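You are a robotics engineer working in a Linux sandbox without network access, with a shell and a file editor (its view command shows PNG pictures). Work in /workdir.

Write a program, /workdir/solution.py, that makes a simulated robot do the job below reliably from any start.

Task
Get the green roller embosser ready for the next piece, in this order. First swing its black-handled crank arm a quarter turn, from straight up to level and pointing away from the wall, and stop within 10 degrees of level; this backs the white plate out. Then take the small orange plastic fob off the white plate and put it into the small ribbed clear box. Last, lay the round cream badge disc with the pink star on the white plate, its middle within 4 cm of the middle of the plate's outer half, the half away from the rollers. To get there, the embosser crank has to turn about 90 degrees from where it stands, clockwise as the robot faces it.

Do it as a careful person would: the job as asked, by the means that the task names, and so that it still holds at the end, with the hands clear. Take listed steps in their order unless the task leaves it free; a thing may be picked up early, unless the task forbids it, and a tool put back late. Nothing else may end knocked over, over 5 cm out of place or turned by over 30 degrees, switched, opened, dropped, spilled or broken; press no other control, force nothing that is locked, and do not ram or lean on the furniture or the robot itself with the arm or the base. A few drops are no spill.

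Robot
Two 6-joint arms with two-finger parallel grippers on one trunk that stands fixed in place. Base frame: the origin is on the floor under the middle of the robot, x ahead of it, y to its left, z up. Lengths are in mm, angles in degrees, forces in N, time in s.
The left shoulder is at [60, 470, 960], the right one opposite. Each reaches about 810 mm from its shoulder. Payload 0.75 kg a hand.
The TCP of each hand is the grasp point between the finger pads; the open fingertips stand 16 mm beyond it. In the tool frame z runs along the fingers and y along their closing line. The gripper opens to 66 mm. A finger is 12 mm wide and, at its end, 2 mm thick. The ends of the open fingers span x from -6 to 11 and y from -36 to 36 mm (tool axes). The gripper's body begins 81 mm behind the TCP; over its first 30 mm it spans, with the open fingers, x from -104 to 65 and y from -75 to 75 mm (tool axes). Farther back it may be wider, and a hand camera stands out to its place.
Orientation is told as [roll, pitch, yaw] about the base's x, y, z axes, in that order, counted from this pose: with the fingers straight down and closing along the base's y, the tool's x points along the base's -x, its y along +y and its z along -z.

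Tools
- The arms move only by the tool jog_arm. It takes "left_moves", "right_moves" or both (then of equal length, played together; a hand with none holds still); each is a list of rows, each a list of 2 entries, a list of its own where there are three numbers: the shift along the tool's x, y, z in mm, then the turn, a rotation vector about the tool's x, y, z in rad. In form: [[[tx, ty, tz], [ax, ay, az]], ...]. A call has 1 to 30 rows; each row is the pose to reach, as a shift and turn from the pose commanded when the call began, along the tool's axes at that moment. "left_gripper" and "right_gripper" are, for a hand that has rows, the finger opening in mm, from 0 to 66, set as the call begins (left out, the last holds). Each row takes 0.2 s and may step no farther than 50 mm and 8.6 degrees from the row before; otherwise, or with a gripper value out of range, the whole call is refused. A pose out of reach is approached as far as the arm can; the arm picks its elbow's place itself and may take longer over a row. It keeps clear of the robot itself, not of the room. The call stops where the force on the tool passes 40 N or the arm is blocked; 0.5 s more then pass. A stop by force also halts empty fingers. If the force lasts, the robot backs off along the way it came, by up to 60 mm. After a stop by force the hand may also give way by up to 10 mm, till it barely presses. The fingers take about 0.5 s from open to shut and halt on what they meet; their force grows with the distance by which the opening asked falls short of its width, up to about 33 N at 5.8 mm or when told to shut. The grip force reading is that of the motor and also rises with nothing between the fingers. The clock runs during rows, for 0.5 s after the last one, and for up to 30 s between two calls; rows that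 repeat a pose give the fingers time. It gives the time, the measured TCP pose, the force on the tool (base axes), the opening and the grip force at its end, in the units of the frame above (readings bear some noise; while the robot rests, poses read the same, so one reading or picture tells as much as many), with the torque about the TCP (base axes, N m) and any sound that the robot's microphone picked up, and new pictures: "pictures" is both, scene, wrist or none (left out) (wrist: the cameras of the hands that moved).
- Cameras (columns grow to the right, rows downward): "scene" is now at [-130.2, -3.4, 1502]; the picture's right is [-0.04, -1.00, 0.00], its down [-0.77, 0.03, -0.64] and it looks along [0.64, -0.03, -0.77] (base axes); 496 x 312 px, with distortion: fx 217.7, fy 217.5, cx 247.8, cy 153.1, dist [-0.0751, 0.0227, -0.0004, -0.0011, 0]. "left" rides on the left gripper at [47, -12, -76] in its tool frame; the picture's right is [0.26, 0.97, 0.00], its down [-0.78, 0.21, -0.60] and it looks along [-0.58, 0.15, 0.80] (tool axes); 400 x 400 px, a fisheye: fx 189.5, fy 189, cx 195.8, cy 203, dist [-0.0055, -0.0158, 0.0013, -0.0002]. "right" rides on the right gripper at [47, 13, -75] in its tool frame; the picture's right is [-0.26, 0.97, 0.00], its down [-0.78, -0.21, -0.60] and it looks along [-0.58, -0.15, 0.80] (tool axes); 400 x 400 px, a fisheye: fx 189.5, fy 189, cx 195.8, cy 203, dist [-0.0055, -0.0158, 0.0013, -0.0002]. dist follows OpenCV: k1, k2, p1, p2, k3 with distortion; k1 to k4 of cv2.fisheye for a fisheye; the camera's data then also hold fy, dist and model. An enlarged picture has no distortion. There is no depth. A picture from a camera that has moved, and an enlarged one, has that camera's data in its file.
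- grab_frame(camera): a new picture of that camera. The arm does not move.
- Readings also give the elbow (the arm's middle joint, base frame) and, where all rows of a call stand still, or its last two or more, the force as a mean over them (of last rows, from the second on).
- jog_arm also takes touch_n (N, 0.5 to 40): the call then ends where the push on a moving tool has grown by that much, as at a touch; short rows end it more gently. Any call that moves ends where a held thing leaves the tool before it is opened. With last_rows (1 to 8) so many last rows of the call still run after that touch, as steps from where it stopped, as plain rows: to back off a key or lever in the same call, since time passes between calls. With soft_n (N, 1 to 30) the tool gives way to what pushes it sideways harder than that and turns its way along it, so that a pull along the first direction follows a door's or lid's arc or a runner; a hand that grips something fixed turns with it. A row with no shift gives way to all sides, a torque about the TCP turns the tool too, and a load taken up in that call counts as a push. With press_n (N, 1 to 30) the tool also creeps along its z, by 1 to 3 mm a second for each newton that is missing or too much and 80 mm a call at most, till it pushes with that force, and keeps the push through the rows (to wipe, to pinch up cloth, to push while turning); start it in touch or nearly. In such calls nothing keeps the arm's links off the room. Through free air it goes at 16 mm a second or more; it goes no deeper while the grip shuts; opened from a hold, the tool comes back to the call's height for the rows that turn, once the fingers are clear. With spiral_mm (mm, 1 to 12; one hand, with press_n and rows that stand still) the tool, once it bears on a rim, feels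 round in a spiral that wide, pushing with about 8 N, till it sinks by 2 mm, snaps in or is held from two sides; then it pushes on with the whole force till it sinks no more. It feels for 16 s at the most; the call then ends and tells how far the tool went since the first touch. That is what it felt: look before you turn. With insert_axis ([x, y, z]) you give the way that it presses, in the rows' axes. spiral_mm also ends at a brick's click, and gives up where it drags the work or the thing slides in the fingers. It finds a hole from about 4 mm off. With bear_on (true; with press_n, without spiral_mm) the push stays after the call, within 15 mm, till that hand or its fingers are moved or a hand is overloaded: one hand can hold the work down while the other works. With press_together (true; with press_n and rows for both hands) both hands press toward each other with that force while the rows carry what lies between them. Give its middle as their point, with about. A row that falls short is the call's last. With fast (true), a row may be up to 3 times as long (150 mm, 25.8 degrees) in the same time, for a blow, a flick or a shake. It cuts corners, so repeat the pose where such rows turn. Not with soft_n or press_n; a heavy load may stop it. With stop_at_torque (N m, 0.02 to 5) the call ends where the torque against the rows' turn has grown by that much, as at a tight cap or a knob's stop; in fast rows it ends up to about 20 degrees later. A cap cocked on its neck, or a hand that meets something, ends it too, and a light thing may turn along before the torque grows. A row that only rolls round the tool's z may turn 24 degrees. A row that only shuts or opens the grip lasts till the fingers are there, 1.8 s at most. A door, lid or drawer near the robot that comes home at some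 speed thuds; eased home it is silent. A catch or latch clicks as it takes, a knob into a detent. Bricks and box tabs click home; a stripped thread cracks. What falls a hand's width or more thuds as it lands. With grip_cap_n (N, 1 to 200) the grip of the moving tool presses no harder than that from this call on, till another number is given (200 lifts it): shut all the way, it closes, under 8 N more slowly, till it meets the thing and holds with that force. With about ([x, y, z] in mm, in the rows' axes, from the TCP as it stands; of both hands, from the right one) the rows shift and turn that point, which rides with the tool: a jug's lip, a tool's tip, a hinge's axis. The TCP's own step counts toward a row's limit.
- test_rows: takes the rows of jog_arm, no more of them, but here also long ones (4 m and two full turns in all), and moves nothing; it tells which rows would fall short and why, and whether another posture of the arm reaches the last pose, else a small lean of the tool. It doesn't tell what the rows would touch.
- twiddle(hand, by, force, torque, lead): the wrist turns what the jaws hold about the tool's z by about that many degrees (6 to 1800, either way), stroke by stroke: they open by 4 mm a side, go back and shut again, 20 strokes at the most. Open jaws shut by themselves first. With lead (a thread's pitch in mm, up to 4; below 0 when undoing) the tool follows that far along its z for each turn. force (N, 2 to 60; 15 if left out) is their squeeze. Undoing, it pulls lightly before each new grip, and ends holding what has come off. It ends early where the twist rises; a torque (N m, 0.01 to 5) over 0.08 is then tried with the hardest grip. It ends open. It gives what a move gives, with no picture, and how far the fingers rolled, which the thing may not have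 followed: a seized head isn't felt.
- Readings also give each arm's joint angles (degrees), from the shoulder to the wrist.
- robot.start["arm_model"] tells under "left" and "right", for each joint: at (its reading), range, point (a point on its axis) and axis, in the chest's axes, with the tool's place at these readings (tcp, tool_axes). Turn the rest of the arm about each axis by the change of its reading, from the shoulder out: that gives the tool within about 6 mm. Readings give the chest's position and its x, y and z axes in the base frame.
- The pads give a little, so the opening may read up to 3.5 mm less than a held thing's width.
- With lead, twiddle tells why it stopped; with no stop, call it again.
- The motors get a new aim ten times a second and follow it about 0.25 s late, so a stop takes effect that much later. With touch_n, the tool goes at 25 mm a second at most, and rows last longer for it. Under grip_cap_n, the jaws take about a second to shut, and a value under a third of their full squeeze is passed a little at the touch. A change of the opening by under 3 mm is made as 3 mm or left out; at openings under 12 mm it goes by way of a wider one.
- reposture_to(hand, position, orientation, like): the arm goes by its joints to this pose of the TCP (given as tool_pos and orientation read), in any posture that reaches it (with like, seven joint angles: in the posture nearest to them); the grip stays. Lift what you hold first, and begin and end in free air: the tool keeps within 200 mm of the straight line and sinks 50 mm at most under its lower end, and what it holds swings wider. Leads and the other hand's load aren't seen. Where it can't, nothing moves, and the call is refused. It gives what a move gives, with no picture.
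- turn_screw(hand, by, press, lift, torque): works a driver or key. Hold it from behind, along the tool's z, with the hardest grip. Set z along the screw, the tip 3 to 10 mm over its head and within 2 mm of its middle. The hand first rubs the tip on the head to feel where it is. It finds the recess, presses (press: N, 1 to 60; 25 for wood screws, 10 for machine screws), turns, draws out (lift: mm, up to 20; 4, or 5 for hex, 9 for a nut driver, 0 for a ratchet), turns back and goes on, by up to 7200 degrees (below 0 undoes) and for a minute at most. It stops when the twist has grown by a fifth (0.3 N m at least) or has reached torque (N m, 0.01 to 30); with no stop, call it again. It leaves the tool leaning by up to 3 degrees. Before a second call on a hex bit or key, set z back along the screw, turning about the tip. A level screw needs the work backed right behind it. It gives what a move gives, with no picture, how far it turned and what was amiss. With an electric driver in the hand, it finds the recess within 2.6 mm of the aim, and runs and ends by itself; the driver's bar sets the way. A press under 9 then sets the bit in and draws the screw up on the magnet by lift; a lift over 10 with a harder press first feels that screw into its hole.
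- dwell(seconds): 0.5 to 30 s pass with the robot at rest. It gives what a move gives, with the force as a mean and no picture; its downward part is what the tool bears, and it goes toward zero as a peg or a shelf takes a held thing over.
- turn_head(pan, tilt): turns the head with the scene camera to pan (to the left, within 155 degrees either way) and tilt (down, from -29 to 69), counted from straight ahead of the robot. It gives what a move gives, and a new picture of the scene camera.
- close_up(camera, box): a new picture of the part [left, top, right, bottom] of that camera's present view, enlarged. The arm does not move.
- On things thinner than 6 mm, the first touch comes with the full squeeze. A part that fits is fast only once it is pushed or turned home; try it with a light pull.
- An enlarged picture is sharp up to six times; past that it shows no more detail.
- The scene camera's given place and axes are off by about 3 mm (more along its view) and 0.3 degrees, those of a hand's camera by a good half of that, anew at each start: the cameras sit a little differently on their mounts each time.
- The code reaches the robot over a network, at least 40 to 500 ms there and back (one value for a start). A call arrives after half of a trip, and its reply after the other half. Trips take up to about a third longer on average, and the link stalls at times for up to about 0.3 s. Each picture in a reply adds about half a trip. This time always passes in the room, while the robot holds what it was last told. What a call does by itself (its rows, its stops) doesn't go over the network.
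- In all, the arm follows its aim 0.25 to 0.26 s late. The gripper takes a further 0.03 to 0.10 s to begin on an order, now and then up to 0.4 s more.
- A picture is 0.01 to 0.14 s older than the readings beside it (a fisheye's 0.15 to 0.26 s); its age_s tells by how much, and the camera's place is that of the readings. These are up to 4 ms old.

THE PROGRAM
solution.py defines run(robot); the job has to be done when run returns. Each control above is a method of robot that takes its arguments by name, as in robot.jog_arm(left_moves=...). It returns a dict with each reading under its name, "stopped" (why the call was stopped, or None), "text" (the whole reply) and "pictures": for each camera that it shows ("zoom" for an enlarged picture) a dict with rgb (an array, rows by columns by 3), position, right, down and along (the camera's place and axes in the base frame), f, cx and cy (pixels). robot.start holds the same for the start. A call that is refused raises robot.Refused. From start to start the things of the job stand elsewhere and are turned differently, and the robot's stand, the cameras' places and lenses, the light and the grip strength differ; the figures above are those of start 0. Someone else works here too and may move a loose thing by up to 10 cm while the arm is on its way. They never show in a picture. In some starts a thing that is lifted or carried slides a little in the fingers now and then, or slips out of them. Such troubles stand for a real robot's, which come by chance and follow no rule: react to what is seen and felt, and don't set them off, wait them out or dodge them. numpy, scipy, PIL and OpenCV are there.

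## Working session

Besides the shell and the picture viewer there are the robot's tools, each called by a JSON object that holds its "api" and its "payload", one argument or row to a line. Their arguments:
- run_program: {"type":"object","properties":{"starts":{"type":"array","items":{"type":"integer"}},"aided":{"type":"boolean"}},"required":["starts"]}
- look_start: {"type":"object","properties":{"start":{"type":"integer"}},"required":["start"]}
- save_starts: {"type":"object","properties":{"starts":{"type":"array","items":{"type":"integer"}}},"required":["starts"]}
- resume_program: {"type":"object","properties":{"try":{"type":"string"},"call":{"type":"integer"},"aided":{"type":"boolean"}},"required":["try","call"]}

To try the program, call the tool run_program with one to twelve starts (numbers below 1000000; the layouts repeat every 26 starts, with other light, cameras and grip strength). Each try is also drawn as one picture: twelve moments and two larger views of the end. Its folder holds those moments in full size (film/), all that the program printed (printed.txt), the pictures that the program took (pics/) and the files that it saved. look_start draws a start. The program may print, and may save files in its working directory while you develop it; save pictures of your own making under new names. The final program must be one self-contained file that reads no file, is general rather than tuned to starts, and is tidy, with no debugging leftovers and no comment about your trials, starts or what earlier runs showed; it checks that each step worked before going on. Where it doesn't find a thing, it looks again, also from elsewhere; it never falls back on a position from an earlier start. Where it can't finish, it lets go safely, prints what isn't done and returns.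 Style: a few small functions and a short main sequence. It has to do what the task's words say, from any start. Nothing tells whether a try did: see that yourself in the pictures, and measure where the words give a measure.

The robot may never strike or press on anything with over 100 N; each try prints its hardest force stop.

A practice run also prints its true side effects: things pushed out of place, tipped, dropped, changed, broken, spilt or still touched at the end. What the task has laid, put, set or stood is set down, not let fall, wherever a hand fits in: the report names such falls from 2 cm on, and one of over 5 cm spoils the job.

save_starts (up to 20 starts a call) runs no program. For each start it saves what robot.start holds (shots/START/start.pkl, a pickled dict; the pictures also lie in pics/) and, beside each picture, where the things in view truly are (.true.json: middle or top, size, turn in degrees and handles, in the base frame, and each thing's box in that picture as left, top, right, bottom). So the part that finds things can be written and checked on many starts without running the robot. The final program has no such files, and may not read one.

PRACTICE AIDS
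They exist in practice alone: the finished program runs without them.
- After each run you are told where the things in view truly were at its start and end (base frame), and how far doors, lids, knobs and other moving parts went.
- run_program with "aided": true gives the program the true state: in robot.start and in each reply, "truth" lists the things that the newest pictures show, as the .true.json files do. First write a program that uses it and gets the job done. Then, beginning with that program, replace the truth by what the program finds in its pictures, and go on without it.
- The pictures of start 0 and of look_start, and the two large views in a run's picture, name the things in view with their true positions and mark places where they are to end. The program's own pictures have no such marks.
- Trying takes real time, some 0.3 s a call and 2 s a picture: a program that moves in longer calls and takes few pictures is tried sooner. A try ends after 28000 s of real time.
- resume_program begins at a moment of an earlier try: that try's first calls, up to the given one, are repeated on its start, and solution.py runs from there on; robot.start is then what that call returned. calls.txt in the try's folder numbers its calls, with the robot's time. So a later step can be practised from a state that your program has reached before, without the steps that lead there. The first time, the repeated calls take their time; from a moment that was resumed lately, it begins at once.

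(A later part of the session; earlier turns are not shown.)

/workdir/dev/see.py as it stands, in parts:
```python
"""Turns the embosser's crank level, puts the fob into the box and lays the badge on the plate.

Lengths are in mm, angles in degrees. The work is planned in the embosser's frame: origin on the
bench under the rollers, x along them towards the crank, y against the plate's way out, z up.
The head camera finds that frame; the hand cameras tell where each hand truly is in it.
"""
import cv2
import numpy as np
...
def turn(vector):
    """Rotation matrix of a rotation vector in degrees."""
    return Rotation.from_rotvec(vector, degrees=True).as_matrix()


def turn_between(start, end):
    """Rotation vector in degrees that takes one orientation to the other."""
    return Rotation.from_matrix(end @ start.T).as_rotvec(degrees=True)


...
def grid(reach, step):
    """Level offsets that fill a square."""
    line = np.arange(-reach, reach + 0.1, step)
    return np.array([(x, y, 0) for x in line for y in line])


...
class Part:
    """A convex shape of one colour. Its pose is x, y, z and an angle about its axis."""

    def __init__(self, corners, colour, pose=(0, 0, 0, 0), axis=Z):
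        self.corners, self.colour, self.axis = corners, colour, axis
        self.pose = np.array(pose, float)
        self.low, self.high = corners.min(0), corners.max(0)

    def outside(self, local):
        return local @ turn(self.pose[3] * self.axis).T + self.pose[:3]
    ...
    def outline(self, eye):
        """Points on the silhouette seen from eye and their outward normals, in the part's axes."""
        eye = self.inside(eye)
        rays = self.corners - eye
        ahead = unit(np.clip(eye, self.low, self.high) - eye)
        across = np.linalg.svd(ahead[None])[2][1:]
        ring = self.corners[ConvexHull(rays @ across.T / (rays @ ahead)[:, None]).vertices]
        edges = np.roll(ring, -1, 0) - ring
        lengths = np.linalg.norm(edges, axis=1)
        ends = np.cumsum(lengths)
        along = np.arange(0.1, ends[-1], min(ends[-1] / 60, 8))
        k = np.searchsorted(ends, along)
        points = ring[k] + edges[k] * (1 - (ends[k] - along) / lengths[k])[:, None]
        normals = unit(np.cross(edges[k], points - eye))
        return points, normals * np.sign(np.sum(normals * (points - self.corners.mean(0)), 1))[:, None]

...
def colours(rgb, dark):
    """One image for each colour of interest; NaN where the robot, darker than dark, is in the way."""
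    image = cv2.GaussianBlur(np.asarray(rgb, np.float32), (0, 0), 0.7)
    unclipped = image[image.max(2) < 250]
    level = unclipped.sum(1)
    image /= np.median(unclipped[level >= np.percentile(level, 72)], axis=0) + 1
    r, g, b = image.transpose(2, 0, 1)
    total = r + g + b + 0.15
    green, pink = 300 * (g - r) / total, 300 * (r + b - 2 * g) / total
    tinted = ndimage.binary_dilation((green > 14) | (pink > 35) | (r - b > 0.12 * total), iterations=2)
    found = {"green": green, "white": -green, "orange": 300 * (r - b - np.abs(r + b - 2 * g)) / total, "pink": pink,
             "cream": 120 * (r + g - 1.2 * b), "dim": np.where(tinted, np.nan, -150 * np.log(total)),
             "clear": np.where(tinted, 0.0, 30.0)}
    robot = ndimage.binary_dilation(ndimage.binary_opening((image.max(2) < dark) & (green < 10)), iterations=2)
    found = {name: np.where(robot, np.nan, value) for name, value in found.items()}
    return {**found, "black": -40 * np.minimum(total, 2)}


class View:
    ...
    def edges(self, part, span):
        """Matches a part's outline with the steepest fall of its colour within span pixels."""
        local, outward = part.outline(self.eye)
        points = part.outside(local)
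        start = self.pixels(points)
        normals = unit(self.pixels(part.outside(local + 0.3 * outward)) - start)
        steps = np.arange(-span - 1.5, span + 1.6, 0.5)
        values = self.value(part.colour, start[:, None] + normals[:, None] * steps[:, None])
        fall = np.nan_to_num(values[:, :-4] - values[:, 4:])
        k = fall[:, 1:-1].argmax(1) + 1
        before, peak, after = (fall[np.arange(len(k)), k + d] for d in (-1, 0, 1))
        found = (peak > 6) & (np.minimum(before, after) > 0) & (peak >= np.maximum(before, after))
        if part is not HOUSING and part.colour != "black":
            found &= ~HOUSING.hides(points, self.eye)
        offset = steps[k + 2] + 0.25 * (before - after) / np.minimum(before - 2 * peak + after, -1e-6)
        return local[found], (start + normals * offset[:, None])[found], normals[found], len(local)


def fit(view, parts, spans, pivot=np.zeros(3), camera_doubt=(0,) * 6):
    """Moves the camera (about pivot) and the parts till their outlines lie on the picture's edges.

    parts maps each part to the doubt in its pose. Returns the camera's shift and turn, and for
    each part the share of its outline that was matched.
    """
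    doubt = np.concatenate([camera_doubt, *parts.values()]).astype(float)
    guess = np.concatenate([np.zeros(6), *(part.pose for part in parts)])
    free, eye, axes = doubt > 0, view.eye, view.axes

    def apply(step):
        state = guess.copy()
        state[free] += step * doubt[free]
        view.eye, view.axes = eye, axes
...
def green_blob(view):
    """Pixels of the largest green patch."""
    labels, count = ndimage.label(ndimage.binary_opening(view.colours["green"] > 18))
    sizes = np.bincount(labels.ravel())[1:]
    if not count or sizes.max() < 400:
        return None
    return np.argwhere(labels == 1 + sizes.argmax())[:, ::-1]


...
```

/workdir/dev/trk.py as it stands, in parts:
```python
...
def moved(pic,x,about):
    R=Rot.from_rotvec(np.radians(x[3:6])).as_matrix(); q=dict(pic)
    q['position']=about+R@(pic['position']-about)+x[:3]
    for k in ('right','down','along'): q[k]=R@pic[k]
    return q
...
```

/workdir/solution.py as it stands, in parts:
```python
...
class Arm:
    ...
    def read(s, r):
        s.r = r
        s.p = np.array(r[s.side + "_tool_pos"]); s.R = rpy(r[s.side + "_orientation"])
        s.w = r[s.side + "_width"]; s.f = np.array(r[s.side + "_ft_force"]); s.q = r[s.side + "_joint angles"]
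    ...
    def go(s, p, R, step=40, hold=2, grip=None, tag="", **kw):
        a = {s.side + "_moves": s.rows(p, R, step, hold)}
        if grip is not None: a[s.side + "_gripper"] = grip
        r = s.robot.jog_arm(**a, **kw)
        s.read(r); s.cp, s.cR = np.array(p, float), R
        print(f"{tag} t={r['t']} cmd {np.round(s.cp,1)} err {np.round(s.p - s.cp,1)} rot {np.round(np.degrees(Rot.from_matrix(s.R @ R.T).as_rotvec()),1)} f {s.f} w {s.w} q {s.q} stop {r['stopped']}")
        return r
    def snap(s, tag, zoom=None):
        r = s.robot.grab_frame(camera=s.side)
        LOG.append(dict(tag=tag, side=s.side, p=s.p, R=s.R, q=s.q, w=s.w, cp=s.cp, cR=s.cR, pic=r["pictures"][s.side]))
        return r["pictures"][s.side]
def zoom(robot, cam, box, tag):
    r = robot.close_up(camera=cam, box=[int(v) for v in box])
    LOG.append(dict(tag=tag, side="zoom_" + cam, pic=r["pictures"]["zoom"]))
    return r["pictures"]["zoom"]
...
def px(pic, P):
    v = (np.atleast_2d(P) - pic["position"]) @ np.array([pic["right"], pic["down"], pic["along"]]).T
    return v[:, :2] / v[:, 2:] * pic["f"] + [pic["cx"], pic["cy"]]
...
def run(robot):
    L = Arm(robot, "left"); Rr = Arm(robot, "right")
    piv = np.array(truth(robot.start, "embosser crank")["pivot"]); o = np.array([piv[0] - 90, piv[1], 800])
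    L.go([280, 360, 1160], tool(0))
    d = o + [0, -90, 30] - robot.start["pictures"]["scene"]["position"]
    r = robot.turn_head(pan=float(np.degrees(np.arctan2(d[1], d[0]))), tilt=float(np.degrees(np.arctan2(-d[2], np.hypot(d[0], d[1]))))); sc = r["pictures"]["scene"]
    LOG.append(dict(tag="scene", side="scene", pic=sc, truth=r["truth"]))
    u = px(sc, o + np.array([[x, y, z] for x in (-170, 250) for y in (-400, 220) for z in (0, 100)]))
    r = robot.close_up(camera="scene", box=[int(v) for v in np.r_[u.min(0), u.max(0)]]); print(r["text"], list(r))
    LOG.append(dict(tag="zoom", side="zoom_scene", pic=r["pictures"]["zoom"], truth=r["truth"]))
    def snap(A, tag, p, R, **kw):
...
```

View /workdir/dev/a.png

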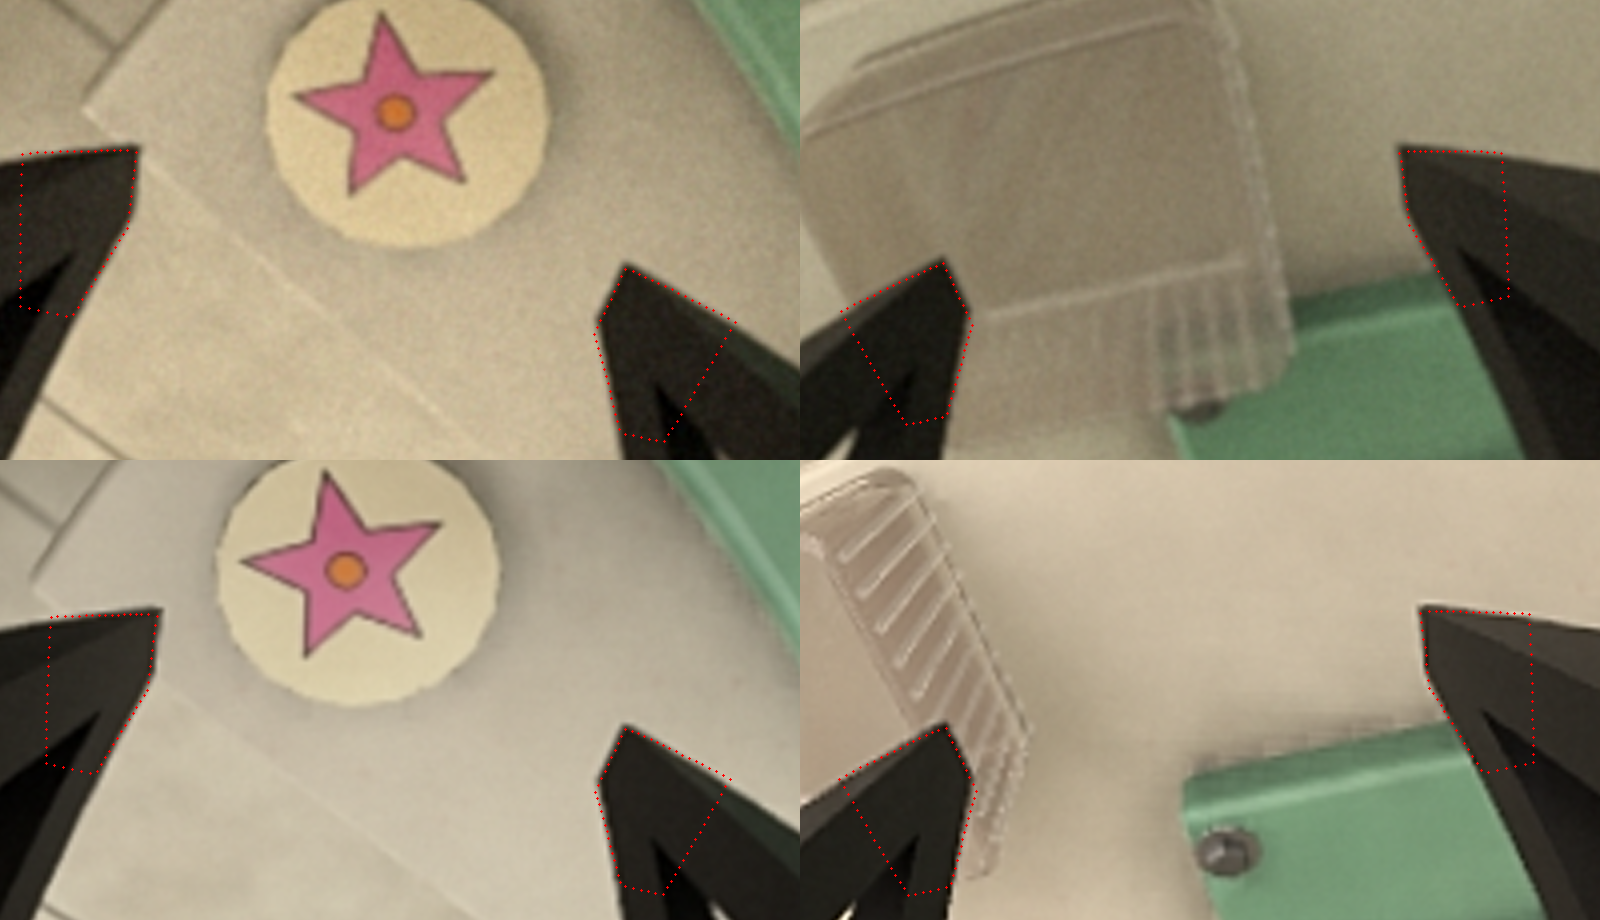

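```bash
cd /workdir; cat > dev/sol.py <<'E'
"""Turns the embosser's crank level, puts the fob into the box and lays the badge on the plate.

Lengths are in mm, angles in degrees. The work is planned in the embosser's frame: origin on the
bench under the rollers, x along them towards the crank, y against the plate's way out, z up.
The head camera finds that frame; the hand cameras tell where each hand truly is in it.
A hand's pose is the point between its fingertips ("tip") and the matrix of its tool axes.
"""
from collections import namedtuple

import cv2
import numpy as np
from scipy import ndimage
from scipy.optimize import least_squares
from scipy.spatial import ConvexHull
from scipy.spatial.transform import Rotation

X, Y, Z = np.eye(3)
ORIGIN = np.zeros(3)
FIXED = (0, 0, 0, 0)

DOWN = np.diag([-1.0, 1.0, -1.0])   # tool axes with the fingers straight down
TIP = np.array([2.7, 0, 16])        # between the fingertips, from the TCP in tool axes
WRIST = 216                         # from the tip back to the wrist's centre
REACH = 598                         # farthest the wrist is sent from the shoulder
OPEN = 66
SAG = 28                            # the soft arm may trail this far below its aim
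SQUEEZE = 16                        # N, on the fob and the badge
RIM, BOX_INSIDE = 50, 40            # the box's height and half its inner width


class Trouble(Exception):
    """A step went wrong and has to be begun anew."""


# ---------------------------------------------------------------- geometry

def turn(vector):
    """Rotation matrix of a rotation vector in degrees."""
    return Rotation.from_rotvec(vector, degrees=True).as_matrix()


def turn_between(start, end):
    """Rotation vector in degrees that takes one orientation to the other."""
    return Rotation.from_matrix(end @ start.T).as_rotvec(degrees=True)


def unit(vectors):
    return vectors / (np.linalg.norm(vectors, axis=-1, keepdims=True) + 1e-9)


def apart(a, b):
    """Level distance of two points."""
    return np.hypot(a[0] - b[0], a[1] - b[1])


def grid(reach, step):
    """Level offsets that fill a square."""
    line = np.arange(-reach, reach + 0.1, step)
    return np.array([(x, y, 0) for x in line for y in line])


def between(start, end, step):
    """Poses after start up to end, at most step and 8 degrees apart."""
    shift, twist = end[0] - start[0], turn_between(start[1], end[1])
    count = int(max(np.linalg.norm(shift) / step, np.linalg.norm(twist) / 8)) + 1
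    return [(start[0] + shift * k / count, turn(twist * k / count) @ start[1]) for k in range(1, count + 1)]


def posture(heading, lean):
    """Tool axes of a hand that faces heading, with its fingertips leaning that way."""
    return turn(heading * Z) @ turn(-lean * Y) @ DOWN


def block(hx, hy, radius, bottom, top, bevel=0.2):
    """Corners of a bevelled block with a rounded outline."""
    angles = np.radians(np.arange(7.5, 360, 15))
    c, s = np.cos(angles), np.sin(angles)
    levels = (bevel, bottom), (0, bottom + bevel), (0, top - bevel), (bevel, top)
    rings = [(inset, max(radius - inset, 0.1), z) for inset, z in levels]
    return np.vstack([np.c_[np.sign(c) * (hx - inset - r) + r * c, np.sign(s) * (hy - inset - r) + r * s, z + 0 * c]
                      for inset, r, z in rings])


def finger_points(width, side, lengths):
    """Points on a finger at these lengths from its end, from the tip in tool axes."""
    return np.array([(x * (5.5 + 0.28 * s), side * (width / 2 + y), -s) for s in lengths
                     for x in (-1, 0, 1) for y in (0.13 * s, 1.5 + 0.46 * min(s, 60))])


def hand_points(width):
    """Points on the fingers and a little outside the gripper's body, from the tip in tool axes."""
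    body = [(x, y, z) for x in np.linspace(-112, 70, 12) for y in np.linspace(-81, 81, 11) for z in (-92, -127)]
    return np.vstack([finger_points(width, side, range(0, 90, 3)) for side in (-1, 1)] + [body])


class Part:
    """A convex shape of one colour. Its pose is x, y, z and an angle about its axis."""

    def __init__(self, name, corners, colour, pose=FIXED, axis=Z):
        self.name, self.corners, self.colour, self.axis = name, corners, colour, axis
        self.pose = np.array(pose, float)
        self.low, self.high = corners.min(0), corners.max(0)

    @property
    def axes(self):
        return turn(self.pose[3] * self.axis)

    def outside(self, local):
        return local @ self.axes.T + self.pose[:3]

    def inside(self, points):
        return (points - self.pose[:3]) @ self.axes

    def covers(self, points, margin=0):
        """Which points lie over or under the part."""
        local = self.inside(points)
        return ((local > self.low - margin) & (local < self.high + margin))[..., :2].all(-1)

    def hides(self, points, eye):
        """Which points the part, unmoved, hides from eye."""
        way = eye - points + 1e-9
        near, far = (self.low - points) / way, (self.high - points) / way
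        return np.maximum(np.minimum(near, far).max(1), 0) < np.minimum(np.maximum(near, far).min(1), 1)

    def outline(self, eye):
        """Points on the silhouette seen from eye and their outward normals, in the part's axes."""
        eye = self.inside(eye)
        rays = self.corners - eye
        ahead = unit(np.clip(eye, self.low, self.high) - eye)
        across = np.linalg.svd(ahead[None])[2][1:]
        ring = self.corners[ConvexHull(rays @ across.T / (rays @ ahead)[:, None]).vertices]
        edges = np.roll(ring, -1, 0) - ring
        lengths = np.linalg.norm(edges, axis=1)
        ends = np.cumsum(lengths)
        along = np.arange(0.1, ends[-1], min(ends[-1] / 60, 8))
        k = np.searchsorted(ends, along)
        points = ring[k] + edges[k] * (1 - (ends[k] - along) / lengths[k])[:, None]
        normals = unit(np.cross(edges[k], points - eye))
        return points, normals * np.sign(np.sum(normals * (points - self.corners.mean(0)), 1))[:, None]


class Thing(Part):
    """A loose part, which looks different at these angles and may bear a colour on its top."""

    def __init__(self, name, corners, colour, angles, mark=None):
        super().__init__(name, corners, colour)
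        self.angles, self.mark, self.seen = angles, mark, False


BASE = Part("base", block(89.3, 209.5, 5.5, 3, 16.3), "green")
HOUSING = Part("housing", block(88.5, 43, 5, 15, 156.5, 6), "green")
FINGERS = [Part("finger", finger_points(OPEN, side, (0, 16)), "black") for side in (-1, 1)]


# ---------------------------------------------------------------- pictures

def colours(rgb, dark):
    """One image for each colour of interest; NaN where the robot, darker than dark, is in the way."""
    image = cv2.GaussianBlur(np.asarray(rgb, np.float32), (0, 0), 0.7)
    unclipped = image[image.max(2) < 250]
    level = unclipped.sum(1)
    image /= np.median(unclipped[level >= np.percentile(level, 72)], axis=0) + 1
    r, g, b = image.transpose(2, 0, 1)
    total = r + g + b + 0.15
    green, pink = 300 * (g - r) / total, 300 * (r + b - 2 * g) / total
    tinted = ndimage.binary_dilation((green > 14) | (pink > 35) | (r - b > 0.12 * total), iterations=2)
    found = {"green": green, "white": -green, "pink": pink, "orange": 300 * (r - b) / total - np.abs(pink),
             "cream": 120 * (r + g - 1.2 * b), "dim": np.where(tinted, np.nan, -150 * np.log(total))}
    robot = ndimage.binary_dilation(ndimage.binary_opening((image.max(2) < dark) & (green < 10)), iterations=2)
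    found = {name: np.where(robot, np.nan, value) for name, value in found.items()}
    return {**found, "black": -40 * np.minimum(total, 2)}


class View:
    """A picture with its camera's place and axes."""

    def __init__(self, picture, dark=0):
        self.lens, self.colours = picture, colours(picture["rgb"], dark)
        self.eye = np.array(picture["position"], float)
        self.axes = np.array([picture["right"], picture["down"], picture["along"]], float)

    def move(self, start, end, rotation):
        """Turns the camera about start and carries that point to end."""
        self.eye, self.axes = end + rotation @ (self.eye - start), self.axes @ rotation.T
        return self

    def pixels(self, points):
        x, y, z = np.moveaxis((points - self.eye) @ self.axes.T, -1, 0)
        model, k = self.lens.get("model"), self.lens.get("dist")
        if model == "fisheye":
            angle = np.arctan2(np.hypot(x, y), z)
            scale = angle * (1 + k[0] * angle**2 + k[1] * angle**4) / (np.hypot(x, y) + 1e-9)
        else:
            scale = 1 / np.maximum(z, 1e-3)
            if model:
                square = (x * x + y * y) * scale**2
                scale = scale * (1 + k[0] * square + k[1] * square**2)
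        f = self.lens["f"]
        return np.stack([x * scale * f + self.lens["cx"], y * scale * self.lens.get("fy", f) + self.lens["cy"]], -1)

    def value(self, colour, pixels):
        return ndimage.map_coordinates(self.colours[colour], [pixels[..., 1], pixels[..., 0]], order=1, cval=np.nan)

    def shows(self, part, shifts=ORIGIN[None]):
        """For each shift of the part, how clearly its colour ends at its outline, from -1 to 1."""
        local, outward = part.outline(self.eye)
        inner, outer = (self.value(part.colour, self.pixels(part.outside(local + d * outward) + shifts[:, None]))
                        for d in (-3, 3))
        return np.nan_to_num((inner - outer) / np.hypot(inner - outer, 12)).mean(1)

    def edges(self, part, span):
        """Matches a part's outline with the steepest fall of its colour within span pixels."""
        local, outward = part.outline(self.eye)
        points = part.outside(local)
        start = self.pixels(points)
        normals = unit(self.pixels(part.outside(local + 0.3 * outward)) - start)
        steps = np.arange(-span - 1.5, span + 1.6, 0.5)
        values = self.value(part.colour, start[:, None] + normals[:, None] * steps[:, None])
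        fall = np.nan_to_num(values[:, :-4] - values[:, 4:])
        k = fall[:, 1:-1].argmax(1) + 1
        before, peak, after = (fall[np.arange(len(k)), k + d] for d in (-1, 0, 1))
        found = (peak > 6) & (np.minimum(before, after) > 0) & (peak >= np.maximum(before, after))
        if part not in (HOUSING, *FINGERS):
            found &= ~HOUSING.hides(points, self.eye)
        offset = steps[k + 2] + 0.25 * (before - after) / np.minimum(before - 2 * peak + after, -1e-6)
        return local[found], (start + normals * offset[:, None])[found], normals[found], len(local)


def fit(view, parts, spans, pivot=ORIGIN, camera_doubt=(0,) * 6):
    """Moves the camera (about pivot) and the parts till their outlines lie on the picture's edges.

    parts maps each part to the doubt in its pose. Returns the camera's shift and turn, and for
    each part the share of its outline that was matched.
    """
    doubt = np.concatenate([camera_doubt, *parts.values()]).astype(float)
    guess = np.concatenate([np.zeros(6), *(part.pose for part in parts)])
    free, eye, axes = doubt > 0, view.eye, view.axes

    def apply(step):
        state = guess.copy()
        state[free] += step * doubt[free]
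        view.eye, view.axes = eye, axes
        view.move(pivot, pivot + state[:3], turn(state[3:6]))
        for part, pose in zip(parts, state[6:].reshape(-1, 4)):
            part.pose = pose
        return state[:3], turn(state[3:6])

    def misses(part):
        local, seen, normals, _ = matches[part]
        return np.sum((view.pixels(part.outside(local)) - seen) * normals, 1)

    def cost(step, scale):
        apply(step)
        miss = np.concatenate([misses(part) for part in parts]) / scale
        return np.r_[miss / np.sqrt(1 + miss**2), step]

    step = np.zeros(free.sum())
    for span in spans:
        matches = {part: view.edges(part, span) for part in parts}
        step = least_squares(cost, step, args=(span / 2,), max_nfev=8).x
        shift, twist = apply(step)
    return shift, twist, {part: np.sum(np.abs(misses(part)) < 1.5) / matches[part][3] for part in parts}


def scan(view, part, entry, values):
    """Sets one entry of a part's pose to the value at which it shows best; returns how well."""
    def score(value):
        part.pose[entry] = value
        return view.shows(part)[0]
    return score(max(values, key=score))


def green_patch(view):
    """Pixels of the largest green patch."""
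    labels, _ = ndimage.label(ndimage.binary_opening(view.colours["green"] > 18))
    sizes = np.bincount(labels.ravel(), minlength=2)[1:]
    return np.argwhere(labels == 1 + sizes.argmax())[:, ::-1]


# ---------------------------------------------------------------- the bench

class Bench:
    """What is known of the embosser and the loose things, and the head camera's looks at them."""

    def __init__(self, robot):
        self.robot = robot
        self.frame = Part("embosser", np.vstack([BASE.corners, HOUSING.corners]), "green")
        self.plate = Part("plate", block(68, 85, 1, 21, 31), "white")
        self.handle = Part("crank handle", block(10, 10, 10, 25, 98, 1)[:, [2, 0, 1]] + 75 * Z, "black", (90, 0, 125, 0), X)
        self.fob = Thing("fob", block(14.2, 20.5, 5, 0, 7.5, 2), "orange", range(0, 180, 15), "orange")
        self.box = Thing("box", block(42.3, 42.3, 8, 0, 47.5), "dim", range(-30, 60, 15))
        self.badge = Thing("badge", block(27.7, 27.7, 27.7, 0, 4), "cream", [0], "pink")
        self.wide = None

    def floor(self, points):
        """Height of the bench, the embosser's base or its plate at these points."""
        return np.max([part.covers(points) * part.high[2] for part in (BASE, self.plate)], axis=0)

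    def lowest(self, tip, points, margin=0, into_box=False):
        """The lowest height of a hand's tip at which points round it clear all that stands here."""
        points = points + tip * (1, 1, 0)
        x, y, z = points.T
        tops = [part.covers(points, margin) * part.high[2] for part in (BASE, HOUSING, self.plate)]
        _, out, up = self.handle.outside(75 * Z)
        crank = (np.abs(x - 140) < 52 + margin) & (np.abs(y - out / 2) < abs(out) / 2 + 12 + margin)
        hollow = into_box & (np.abs(self.box.inside(points))[:, :2] < BOX_INSIDE).all(1)
        box = self.box.seen & self.box.covers(points, margin + 3) & ~hollow
        return np.max(np.max([*tops, crank * (max(up, 125) + 12), box * RIM], axis=0) - z)

    def search(self, view, thing, centre, reach):
        """Puts a thing where it shows best within reach of centre; returns how well it shows."""
        tile, best, pose = grid(14, 4), 0, thing.pose
        for spot in np.r_[centre[:2], 0] + grid(32 * (reach // 32), 32):
            shifts = tile + self.floor(spot + tile)[:, None] * Z
            if thing.mark:
                top = (spot + shifts + thing.high[2] * Z)[:, None] + grid(6, 12)
                shifts = shifts[view.value(thing.mark, view.pixels(top)).mean(1) > 15]
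            for angle in thing.angles if len(shifts) else ():
                thing.pose = np.r_[spot, angle]
                scores = view.shows(thing, shifts)
                if scores.max() > best:
                    best, pose = scores.max(), np.r_[spot + shifts[scores.argmax()], angle]
        thing.pose = pose
        return best

    def find(self, view, thing, reach):
        """Looks for a thing where it was last seen, then all round; tells whether it is there."""
        last = thing.pose
        found = (thing.seen and self.search(view, thing, last, 32) > 0.6
                 or self.search(view, thing, last if thing.seen else self.plate.pose, reach) > 0.42)
        if found:
            fit(view, {thing: (10, 10, 0, 20)}, (5, 3, 2))
        else:
            thing.pose = last
        return found

    def face(self, point):
        """Turns the head to a point of the base frame."""
        x, y, z = point - self.wide.eye
        pan, tilt = np.degrees([np.arctan2(y, x), np.arctan2(-z, np.hypot(x, y))])
        self.turn_head(pan, np.clip(tilt, -29, 69))

    def turn_head(self, pan, tilt):
        self.wide = View(self.robot.turn_head(pan=float(pan), tilt=float(tilt))["pictures"]["scene"])

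    def close_up(self):
        """An enlarged view of the embosser and the bench round it, with its camera fitted to them."""
        room = self.wide.pixels(self.frame.outside(block(235, 325, 50, 0, 60) + (35, -95, 0)))
        size = self.wide.colours["green"].shape[::-1]
        box = np.r_[np.clip(room.min(0), 0, size), np.clip(room.max(0), 0, size)]
        view = View(self.robot.close_up(camera="scene", box=[int(v) for v in box])["pictures"]["zoom"])
        view.move(self.frame.pose[:3], ORIGIN, self.frame.axes.T)
        fit_to = {BASE: FIXED, HOUSING: FIXED}
        shift, twist, shares = fit(view, fit_to, (12, 8, 4, 2, 2), ORIGIN, (30, 30, 30, 0.3, 0.3, 5))
        return view, shift, twist, shares[BASE] > 0.45

    def place_frame(self):
        """Places the frame roughly, from how far the green patch reaches in each direction."""
        view, patch = self.wide, green_patch(self.wide)
        if len(patch) < 400:
            return False
        angles = np.radians(np.arange(0, 360, 10))
        ways = np.array([np.cos(angles), np.sin(angles)])
        extent = (patch @ ways).max(0) + 2

        def miss(pose):
            self.frame.pose = pose
            return (view.pixels(self.frame.outside(self.frame.corners)) @ ways).max(0) - extent

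        ray = np.r_[(patch.mean(0) - (view.lens["cx"], view.lens["cy"])) / view.lens["f"], 1] @ view.axes
        self.frame.pose = least_squares(miss, np.r_[view.eye + 800 * unit(ray), 0], loss="soft_l1").x
        return True

    def find_embosser(self):
        for pan, tilt in (10, 48), (40, 45), (-30, 45), (10, 25), (80, 40), (-70, 40):
            self.turn_head(pan, tilt)
            if self.place_frame():
                self.face(self.frame.outside(np.array([0, -90, 30])))
                if self.place_frame():
                    _, shift, twist, found = self.close_up()
                    self.frame.pose[3] -= turn_between(np.eye(3), twist)[2]
                    self.frame.pose[:3] = self.frame.outside(-shift)
                    if found:
                        return
        raise Trouble("the embosser is not to be seen")

    def survey(self):
        """Measures the crank, the plate and the loose things with the head camera."""
        view, _, _, found = self.close_up()
        if not found or scan(view, self.handle, 3, range(-45, 150, 2)) < 0.4:
            raise Trouble("the head camera does not see the crank")
        scan(view, self.plate, 1, range(-130, 0, 2))
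        fit(view, {self.handle: (0, 0, 0, 5), self.plate: (0, 5, 0, 0)}, (4, 2))
        for thing in self.fob, self.box, self.badge:
            thing.seen = False
            thing.seen = self.find(view, thing, 330)


# ---------------------------------------------------------------- the arms

class Arm:
    """One arm. Its readings and its aim are kept in the base frame, its true pose in the embosser's."""

    def __init__(self, robot, side, bench):
        self.robot, self.side, self.bench = robot, side, bench
        self.mirror = np.array([1, 1 if side == "left" else -1, 1])
        self.shoulder = self.mirror * (60, 470, 960)
        self.shift, self.twist, self.doubt = ORIGIN, np.eye(3), 5
        self.mount_errors, self.held, self.resting = [ORIGIN], None, False
        self.note(robot.start)
        self.aim = self.read

    def note(self, reply):
        axes = Rotation.from_euler("xyz", reply[self.side + "_orientation"], degrees=True).as_matrix() @ DOWN
        self.read = np.array(reply[self.side + "_tool_pos"]) + axes @ TIP, axes
        self.width = reply[self.side + "_width"]

    @property
    def tip(self):
        return self.bench.frame.inside(self.read[0]) + self.shift

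    @property
    def axes(self):
        return self.twist @ self.bench.frame.axes.T @ self.read[1]

    def as_read(self, tip, axes):
        """What the readings will be when the hand is truly at this pose."""
        return self.bench.frame.outside(tip - self.shift), self.bench.frame.axes @ self.twist.T @ axes

    def stretch(self, tip, axes):
        """From the shoulder to the wrist, for a pose of the base frame."""
        return tip - WRIST * axes[:, 2] - self.shoulder

    def within_reach(self, tip, axes):
        """The pose, drawn level towards the shoulder if it is too far."""
        x, y, z = self.stretch(tip, axes)
        excess = np.hypot(x, y) - np.sqrt(max(REACH**2 - z**2, 0))
        return tip - max(excess, 0) * unit(np.array([x, y, 0])), axes

    def send(self, aims, step=40, grip=None, **options):
        """Moves the aim through poses of the base frame and lets the arm settle."""
        poses = [self.aim]
        for aim in aims:
            poses += between(poses[-1], self.within_reach(*aim), step)
        poses = poses[1:] + poses[-1:] * 2
        self.resting = False
        if grip is not None:
            options[self.side + "_gripper"] = float(grip)
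        for first in range(0, len(poses), 30):
            (tip, axes), chunk = self.aim, poses[first:first + 30]
            rows = [[((p - r @ TIP - tip) @ axes + TIP).tolist(), (np.radians(turn_between(axes, r)) @ axes).tolist()]
                    for p, r in chunk]
            reply = self.robot.jog_arm(**{self.side + "_moves": rows}, **options)
            self.note(reply)
            stopped = reply["stopped"] or np.linalg.norm(self.read[0] - chunk[-1][0]) > 2 * SAG
            self.aim = self.read if stopped else chunk[-1]
            if self.held and self.width < self.held.high[0]:
                name, self.held = self.held.name, None
                raise Trouble(f"the {name} slipped out")
            if stopped:
                raise Trouble(f"the {self.side} arm was stopped: {reply['stopped']}")

    def go(self, tip, axes, step=40):
        self.send([self.as_read(tip, axes)], step)

    def nudge(self, tip, axes=None, step=10):
        """Moves the aim by what the true pose lacks, which makes up for the joints' friction."""
        goal = self.as_read(tip, self.axes if axes is None else axes)
        self.send([(self.aim[0] + goal[0] - self.read[0], goal[1] @ self.read[1].T @ self.aim[1])], step)

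    def grip(self, opening, force=200):
        self.send([self.aim] * 4, grip=opening, grip_cap_n=force)

    def travel(self, tip, axes):
        """Goes to a pose by a way that passes over everything on the bench."""
        shape = hand_points(OPEN)
        way = [(self.tip, self.axes)] + between((self.tip, self.axes), (tip, axes), 25)
        clear = [self.bench.lowest(p, shape @ r.T, 15) + SAG + 8 for p, r in way]
        heights = ndimage.maximum_filter1d(clear, 3)
        way = [(np.r_[p[:2], max(p[2], height)], r) for (p, r), height in zip(way, heights)]
        self.send([self.as_read(*pose) for pose in way + [(tip, axes)]], 26 if self.held else 40)
        self.doubt = max(self.doubt, 2.5)

    def rest(self):
        """Takes the open hand up beside the head, out of the head camera's way."""
        if not self.resting:
            frame = self.bench.frame
            self.travel(frame.inside(self.mirror * (280, 380, 1145)), frame.axes.T @ DOWN)
            self.grip(OPEN)
            self.resting = True

    def view(self):
        """A picture from the hand, its camera placed by the fingertips and then by the embosser."""
        view = View(self.robot.grab_frame(camera=self.side)["pictures"][self.side], dark=0.3)
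        view.move(self.read[0], ORIGIN, self.read[1].T)
        eye = view.eye
        if self.width > OPEN - 1:
            error, _, shares = fit(view, dict.fromkeys(FINGERS, FIXED), (8, 4, 2), ORIGIN, (3, 3, 3, 0, 0, 0))
            if min(shares.values()) > 0.5:
                self.mount_errors.append(error)
        view.eye = eye + np.median(self.mount_errors[1:] or self.mount_errors, axis=0)
        view.move(ORIGIN, self.tip, self.axes)
        self.align(view, {}, [span for span in (24, 16, 12, 8, 4, 2) if span <= 5 * self.doubt + 4])
        return view

    def align(self, view, parts, spans):
        """Corrects the hand's true pose from the outlines of the embosser and these parts."""
        parts = {BASE: FIXED, HOUSING: FIXED, self.bench.plate: (0, 0.1, 0, 0), **parts}
        shift, twist, _ = fit(view, parts, spans, self.tip, np.repeat([3, 1], 3) * self.doubt)
        self.shift, self.twist = self.shift + shift, twist @ self.twist

    def look(self, target):
        """Measures a thing, the handle or the plate, and the hand's own pose, with the hand's camera."""
        view, bench = self.view(), self.bench
        if target is bench.handle:
            if scan(view, target, 3, target.pose[3] + np.arange(-30, 31, 2)) < 0.3:
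                raise Trouble("the hand camera does not see the crank handle")
            self.align(view, {target: (0, 0, 0, 5)}, (6, 4, 2))
        elif target is not bench.plate:
            if not bench.find(view, target, 130):
                raise Trouble(f"the hand camera does not see the {target.name}")
            self.align(view, {target: (10, 10, 0, 10)}, (3, 2))
        self.doubt = 1


# ---------------------------------------------------------------- choosing postures

Choice = namedtuple("Choice", "cost lean tip axes")


def choices(arm, point, headings, width, into_box=False):
    """Postures that bring a hand down to point, each with a cost; in the box it may stay higher."""
    shape, found = hand_points(width), []
    x, y, _ = point - arm.bench.frame.inside(arm.shoulder)
    for heading in headings:
        swivel = abs((heading - np.degrees(np.arctan2(y, x)) + 180) % 360 - 180)
        for lean in range(0, 50, 5) if swivel < 100 else ():
            axes = posture(heading, lean)
            for ahead in (0, 6, 12) if into_box else (0,):
                tip = point + ahead * turn(heading * Z)[:, 0]
                tip[2] = max(arm.bench.lowest(tip, shape @ axes.T, into_box=into_box), tip[2])
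                gap = tip[2] - point[2]
                stretch = np.linalg.norm(arm.stretch(*arm.as_read(tip + 40 * Z, axes)))
                if stretch < REACH - 6 and gap < (38 if into_box else 5):
                    strain = (max(stretch - 555, 0) / 15) ** 2
                    found.append(Choice(strain + lean / 8 + swivel / 60 + gap / 2 + ahead / 12, lean, tip, axes))
    return found


def grasps(arm, thing):
    if thing is arm.bench.badge:
        return [c for c in choices(arm, thing.pose[:3], range(0, 360, 15), OPEN) if c.lean <= 30]
    across, along = (choices(arm, thing.pose[:3], thing.pose[3] + np.array(h), OPEN) for h in ((90, 270), (0, 180)))
    return across + [c._replace(cost=c.cost + 12) for c in along]


def badge_goal(bench):
    """On the plate's outer half, as far from the housing as leaves the whole badge on the plate."""
    return bench.plate.outside(np.array([0, bench.plate.low[1] + 35, bench.plate.high[2]]))


def releases(arm, thing):
    bench = arm.bench
    if thing is bench.badge:
        return choices(arm, badge_goal(bench), range(0, 360, 15), OPEN)
    width = (arm.width if arm.held else 2 * thing.high[0]) + 6
    return choices(arm, bench.box.pose[:3] + 3 * Z, bench.box.pose[3] + np.arange(0, 360, 15), width, into_box=True)


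def best_release(options, lean):
    """The cheapest release for a thing grasped at this lean; another lean sets it down tilted."""
    priced = [c._replace(cost=c.cost + abs(c.lean - lean) / 5) for c in options]
    return min(priced, key=lambda c: c.cost, default=None)


def best_grasp(arm, thing):
    """The grasp that is cheapest together with the release after it."""
    ends = releases(arm, thing)
    priced = [c._replace(cost=c.cost + best_release(ends, c.lean).cost) for c in grasps(arm, thing) if ends]
    return min(priced, key=lambda c: c.cost, default=None)


# ---------------------------------------------------------------- the steps

def home_in(arm, target, choose, heights):
    """Comes down over a target by stages, looking at each and following if it has been moved."""
    for _ in range(6):
        planned, choice = target.pose[:3].copy(), choose()
        if choice is None:
            raise Trouble(f"the {target.name} is out of reach")
        arm.travel(np.r_[choice.tip[:2], planned[2] + heights[0]], choice.axes)
        for stage, height in enumerate([*heights[1:], *heights[-1:] * 5]):
            arm.look(target)
            if apart(target.pose, planned) > 10 or target.pose[2] != planned[2]:
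                break
            tip = choice.tip + target.pose[:3] - planned
            if stage >= len(heights) - 1 and apart(arm.tip, tip) < 1.5 + 0.3 * (stage - len(heights) + 1):
                return choice._replace(tip=tip)
            arm.nudge(np.r_[tip[:2], planned[2] + height], choice.axes if stage < 2 else None)
    raise Trouble(f"the hand cannot get over the {target.name}")


def touch_down(arm, tip):
    """Lowers the hand till it rests lightly on the surface at tip."""
    arm.nudge(tip + 3 * Z, step=5)
    for depth in range(1, 6):
        before = arm.tip[2]
        arm.nudge(np.r_[tip[:2], before - 4], step=4)
        if before - arm.tip[2] < 1.5 and arm.tip[2] < tip[2] + 5:
            return
    raise Trouble("the hand finds no surface")


def pick(arm, thing):
    choice = home_in(arm, thing, lambda: best_grasp(arm, thing), (70, 35, 16))
    touch_down(arm, choice.tip)
    place = thing.pose.copy()
    arm.look(thing)
    if apart(thing.pose, place) > 5:
        raise Trouble(f"the {thing.name} has moved")
    arm.grip(0, SQUEEZE)
    if not 2 * thing.high[0] - 5 < arm.width < 2 * thing.high[1] + 5:
        arm.grip(OPEN)
        raise Trouble(f"the fingers missed the {thing.name}")
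    arm.held = thing
    return choice


def release(arm, opening):
    arm.held = None
    arm.grip(min(opening, OPEN))
    arm.go(arm.tip + (SAG + 45) * Z, arm.axes, step=12)


def carry(arms, thing, target, heights, set_down):
    """Takes a thing to its target with the arm that suits best; failing that, puts it back."""
    if not thing.seen or not getattr(target, "seen", True):
        return look_around(arms)
    plans = [(best_grasp(arm, thing), arm) for arm in arms]
    _, arm = min(plans, key=lambda plan: plan[0].cost if plan[0] else np.inf)
    if arm.doubt > 3:
        overview(arm)
    grasp = pick(arm, thing)
    try:
        set_down(arm, home_in(arm, target, lambda: best_release(releases(arm, thing), grasp.lean), heights))
    finally:
        if arm.held:
            arm.travel(grasp.tip + 30 * Z, grasp.axes)
            touch_down(arm, grasp.tip)
            release(arm, OPEN)


def overview(arm):
    """Looks at the embosser from high over its plate, on the arm's own side."""
    arm.travel(np.array([-40, -190, 250]) + arm.mirror * (0, 70, 0), posture(-arm.mirror[1] * 40, 10))
    view = arm.view()
    arm.doubt = 1
    return view


def look_around(arms):
    raise Trouble("not seen")


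def lower_into_box(arm, choice):
    for height in (max(choice.tip[2], 30), choice.tip[2] + 2):
        arm.nudge(np.r_[choice.tip[:2], height], step=6)
    release(arm, arm.width + 7)


def lay_flat(arm, choice):
    touch_down(arm, choice.tip)
    release(arm, OPEN)


def swing_crank(arm, goal):
    """One stroke: grips the handle, rolls the hand with it along its arc and lets go."""
    handle = arm.bench.handle
    axes = turn((10 - np.clip(goal - handle.pose[3], 10, 45)) * X) @ posture(0, 25)

    def grasp(back):
        return handle.outside(np.array([62, 0, 75])) + (9 - back) * axes[:, 2]

    arm.travel(grasp(80), axes)
    for back in 45, 22, 0:
        arm.look(handle)
        arm.nudge(grasp(back), axes)
    arm.nudge(grasp(0))
    arm.grip(0)
    if not 13 < arm.width < 28:
        arm.grip(OPEN)
        raise Trouble("the fingers missed the crank handle")
    sweep, pivot = np.clip(goal - handle.pose[3], -45, 45), handle.pose[:3]
    arc = [turn(angle * X) for angle in np.linspace(0, sweep, 12)]
    try:
        arm.send([arm.as_read(pivot + r @ (arm.tip - pivot), r @ arm.axes) for r in arc])
        handle.pose[3] += sweep
    finally:
        arm.send([arm.read], grip=OPEN)
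        arm.go(arm.tip + (SAG + 35) * Z - 25 * arm.axes[:, 2], arm.axes, step=20)
    arm.look(handle)


def turn_crank(arms, bench):
    arm = min(arms, key=lambda arm: apart(arm.shoulder, bench.frame.pose))
    if arm.doubt > 3:
        overview(arm)
    for _ in range(4):
        swing_crank(arm, 90)
        if abs(bench.handle.pose[3] - 90) < 4:
            break


def move_fob(arms, bench):
    carry(arms, bench.fob, bench.box, (RIM + 55, RIM + 30, RIM + 16), lower_into_box)


def move_badge(arms, bench):
    carry(arms, bench.badge, bench.plate, (70, 30), lay_flat)


def undone(bench):
    """The steps that the last look shows to be left, in their order."""
    level = abs(bench.handle.pose[3] - 90) < 6
    boxed = bench.fob.seen and bench.box.seen and bench.box.covers(bench.fob.pose[:3], -8)
    laid = bench.badge.seen and apart(bench.badge.pose, badge_goal(bench) + 8 * Y) < 25
    steps = ((level, "turn the crank level", turn_crank), (boxed, "put the fob into the box", move_fob),
             (laid, "lay the badge on the plate", move_badge))
    return [(name, step) for done, name, step in steps if not done]


def run(robot):
    bench = Bench(robot)
    arms = [Arm(robot, side, bench) for side in ("left", "right")]
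    for arm in arms:
        arm.send([(arm.mirror * (280, 380, 1145), DOWN)])
        arm.resting = True
    bench.find_embosser()
    bench.survey()
    for _ in range(10):
        steps = undone(bench)
        if not steps:
            return
        try:
            steps[0][1](arms, bench)
        except Trouble as trouble:
            print(trouble)
        for arm in arms:
            arm.rest()
        bench.survey()
    print("Not done:", "; ".join(name for name, _ in undone(bench)))
E
cat > dev/dbg.py <<'E'


# ======== debug tail
import pickle as _pk, time as _tm
np.set_printoptions(precision=1, suppress=True, linewidth=200)
_F = open("log.txt", "w"); _P = []; _S = {}
def _log(*a): print(*a, file=_F, flush=True)
class _Rob:
    def __init__(s, r): s.r = r; s.start = r.start; s.Refused = r.Refused; s.n = 0
    def __getattr__(s, k):
        def f(**kw):
            rep = getattr(s.r, k)(**kw); s.n += 1; _S["rep"] = rep
            if "t" in rep: _S["t"] = rep["t"]
            if rep.get("truth"): _S["truth"] = rep["truth"]
            if rep.get("stopped") or "out of reach" in rep["text"]: _log("   TEXT", rep["text"][:500].replace("\n", " | "))
            return rep
        return f
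def _tr():
    if "truth" not in _S: return ""
    o = _S.setdefault("o", np.array(next((t for t in _S["truth"] if t["name"] == "embosser crank"), {"pivot": [0, 0, 0]})["pivot"]) - [90, 0, 125])
    out = []
    for t in _S["truth"]:
        if t["name"][:3] in ("pre", "rib", "pri"): out.append(f"{t['name'][:3]}{np.array(t['centre']) - o}y{t['yaw']:.0f}t{t['tilt']}")
        if t["name"] == "embosser crank": out.append(f"crank {180 - t['now']:.1f}")
    return " TRUE " + " ".join(out)
def _wrap(owner, name, after=None, before=None):
    old = owner[name] if isinstance(owner, dict) else getattr(owner, name)
    def new(*a, **k):
        if before: before(*a, **k)
        try: r = old(*a, **k)
        except Trouble as e:
            _log("!!", name, e); raise
        if after: after(r, *a, **k)
        return r
    if isinstance(owner, dict): owner[name] = new
    else: setattr(owner, name, new)
def _sent(r, arm, aims, *a, **k):
    rep = _S["rep"]
    _log(f"  #{arm.robot.n} t{_S['t']:.0f} {arm.side[0]} tip{arm.tip} lag{arm.read[0] - arm.aim[0]} rot{turn_between(arm.aim[1], arm.read[1])} w{arm.width} f{np.array(rep[arm.side + '_ft_force'])} g{rep[arm.side + '_grip_force']} s{np.linalg.norm(arm.stretch(*arm.read)):.0f}")
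def _viewed(v, arm): _S["view"] = v
def _keep(tag, v, b):
    _P.append(dict(tag=tag, pic=v.lens, eye=v.eye, axes=v.axes, poses={k: getattr(b, k).pose.copy() for k in ("plate", "handle", "fob", "box", "badge")}, truth=_S.get("truth")))
def _looked(r, arm, t):
    _keep(f"{arm.robot.n} {t.name}", _S["view"], arm.bench)
    _log(f"  #{arm.robot.n} LOOK {t.name}{t.pose} sc{_S['view'].shows(t)[0]:.2f} tip{arm.tip} shift{arm.shift} twist{turn_between(np.eye(3), arm.twist)}" + _tr())
def _closed(r, b): _S["zoom"] = r[0]
def _surveyed(r, b):
    _keep(f"{b.robot.n} survey", _S["zoom"], b)
    _log(f"#{b.robot.n} SURVEY frame{b.frame.pose} crank {b.handle.pose[3]:.1f} plate {b.plate.pose[1]:.1f}", *[f"{t.name}{t.pose}{_S['zoom'].shows(t)[0]:.2f}" if t.seen else t.name + " unseen" for t in (b.fob, b.box, b.badge)], _tr())
def _homed(c, arm, t, *a): _log(f"  HOMED {t.name} cost {c.cost:.1f} lean {c.lean} heading {np.degrees(np.arctan2(-c.axes[0, 1] * 1, c.axes[1, 1])):.0f} tip{c.tip}")
_wrap(Arm, "send", _sent); _wrap(Arm, "view", _viewed); _wrap(Arm, "look", _looked); _wrap(Bench, "close_up", _closed); _wrap(Bench, "survey", _surveyed)
_wrap(globals(), "home_in", _homed)
for _n in ("swing_crank", "pick", "touch_down", "release", "overview", "lower_into_box"):
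    _wrap(globals(), _n, before=lambda *a, _n=_n, **k: _log(_n.upper()))
_run = run
def run(robot):
    try: _run(_Rob(robot))
    finally:
        _pk.dump(_P, open("views.pkl", "wb")); _log("END", _S.get("t"), "cpu", _tm.process_time())
E
cat > dev/build.sh <<'E'
#!/bin/sh
cd /workdir; if [ "$1" = clean ]; then cp dev/sol.py solution.py; else cat dev/sol.py dev/dbg.py > solution.py; fi
E
chmod +x dev/build.sh; dev/build.sh
cat > dev/tplan.py <<'E'
import sys,time; sys.path.insert(0,'dev')
from sol import *
np.set_printoptions(precision=1,suppress=True,linewidth=170)
class R: start={f'{s}_{k}':v for s in('left','right') for k,v in(('tool_pos',[300,0,1200]),('orientation',[0,0,0]),('width',66))}
def hd(c): return f"cost {c.cost:4.1f} lean {c.lean:2d} head {np.degrees(np.arctan2(-c.axes[0,1],c.axes[1,1])):4.0f} z {c.tip[2]:4.1f}" if c else 'none'
for piv in ((460,200),(460,250),(460,300),(460,350),(510,250),(510,300),(510,350)):
    b=Bench(R); b.frame.pose=np.array([piv[0]-90,piv[1],800,0.]); b.plate.pose[1]=-82.5; b.handle.pose[3]=90
    b.fob.pose=np.array([0,-132.5,31,0.]); b.box.pose=np.array([70,-275,0,0.]); b.badge.pose=np.array([-90,-270,0,0.]); b.box.seen=True
    arms=[Arm(R,s,b) for s in('left','right')]; print(piv)
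    for th in (b.fob,b.badge):
        for a in arms:
            t=time.time(); b.box.pose[0]=70; g=best_grasp(a,th)
            if not g: continue
            r=best_release(releases(a,th),g.lean); dt=time.time()-t; b.box.pose[0]=165
            print('  ',th.name,a.side[0],hd(g),'|',hd(r),'|',hd(best_release(releases(a,th),g.lean)) if th is b.fob else '',round(dt,1))
E
python3 dev/tplan.py
```

```text
(460, 200)
   fob l cost 22.4 lean  5 head  -90 z 31.5 | cost 20.9 lean 30 head  -90 z 17.9 | cost 34.1 lean 45 head  -45 z 40.1 0.3
   fob r cost  9.6 lean 20 head   90 z 32.9 | cost  4.7 lean  0 head   90 z  3.0 | cost  8.5 lean 20 head   -0 z 11.4 0.3
   badge l cost  3.7 lean  5 head  -75 z  0.5 | cost  1.4 lean  0 head  -75 z 31.0 |  0.2
   badge r cost  7.3 lean 20 head   60 z  1.9 | cost  3.9 lean 20 head   75 z 32.9 |  0.2
(460, 250)
   fob l cost 13.6 lean  5 head  -90 z 31.5 | cost 12.1 lean 20 head  -90 z 11.4 | cost 26.9 lean 35 head  -45 z 31.4 0.3
   fob r cost 15.8 lean 35 head   90 z 34.2 | cost  9.0 lean 10 head   90 z  6.0 | cost 16.4 lean 30 head   -0 z 17.9 0.2
   badge l cost  0.5 lean  0 head  -60 z  0.0 | cost  0.4 lean  0 head  -75 z 31.0 |  0.1
   badge r cost 10.8 lean 30 head   60 z  2.7 | cost  5.6 lean 30 head   60 z 33.8 |  0.1
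(460, 300)
   fob l cost  6.0 lean  5 head  -90 z 31.5 | cost  4.4 lean  5 head  -90 z  3.8 | cost 18.9 lean 25 head  -45 z 19.2 0.2
   fob r cost 24.3 lean 45 head   90 z 34.9 | cost 13.7 lean 25 head   90 z 14.5 | cost 22.2 lean 40 head   45 z 32.4 0.2
   badge l cost  0.6 lean  0 head  -60 z  0.0 | cost  0.5 lean  0 head  -75 z 31.0 |  0.1
   badge r cost 16.0 lean 30 head   60 z  2.7 | cost 10.8 lean 45 head   60 z 34.9 |  0.1
(460, 350)
   fob l cost  1.6 lean  0 head  -90 z 31.0 | cost  0.7 lean  0 head  -90 z  3.0 | cost 12.0 lean 15 head  -45 z  8.5 0.2
   badge l cost  0.6 lean  0 head  -60 z  0.0 | cost  0.6 lean  0 head  -75 z 31.0 |  0.1
(510, 250)
   fob l cost 21.8 lean  5 head  -90 z 31.5 | cost 20.1 lean 25 head  -45 z 19.2 | cost 33.8 lean 45 head  -45 z 40.1 0.2
   fob r cost 22.9 lean 45 head   90 z 34.9 | cost 14.0 lean 25 head   90 z 14.5 | cost 22.4 lean 40 head   45 z 34.2 0.2
   badge l cost  1.2 lean  0 head  -60 z  0.0 | cost  0.5 lean  0 head  -75 z 31.0 |  0.1
   badge r cost 13.5 lean 30 head   60 z  2.7 | cost  8.3 lean 35 head   60 z 34.2 |  0.1
(510, 300)
   fob l cost 12.9 lean  5 head  -90 z 31.5 | cost 11.2 lean 15 head  -45 z  8.5 | cost 27.4 lean 35 head  -45 z 31.4 0.2
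   badge l cost  0.6 lean  0 head  -60 z  0.0 | cost  0.6 lean  0 head  -75 z 31.0 |  0.1
   badge r cost 19.3 lean 30 head   60 z  2.7 | cost 14.1 lean 45 head   60 z 34.9 |  0.1
(510, 350)
   fob l cost  6.0 lean  5 head  -90 z 31.5 | cost  4.2 lean  5 head   -0 z  3.8 | cost 19.7 lean 30 head   -0 z 17.9 0.2
   badge l cost  0.7 lean  0 head  -60 z  0.0 | cost  0.7 lean  0 head  -75 z 31.0 |  0.1
```

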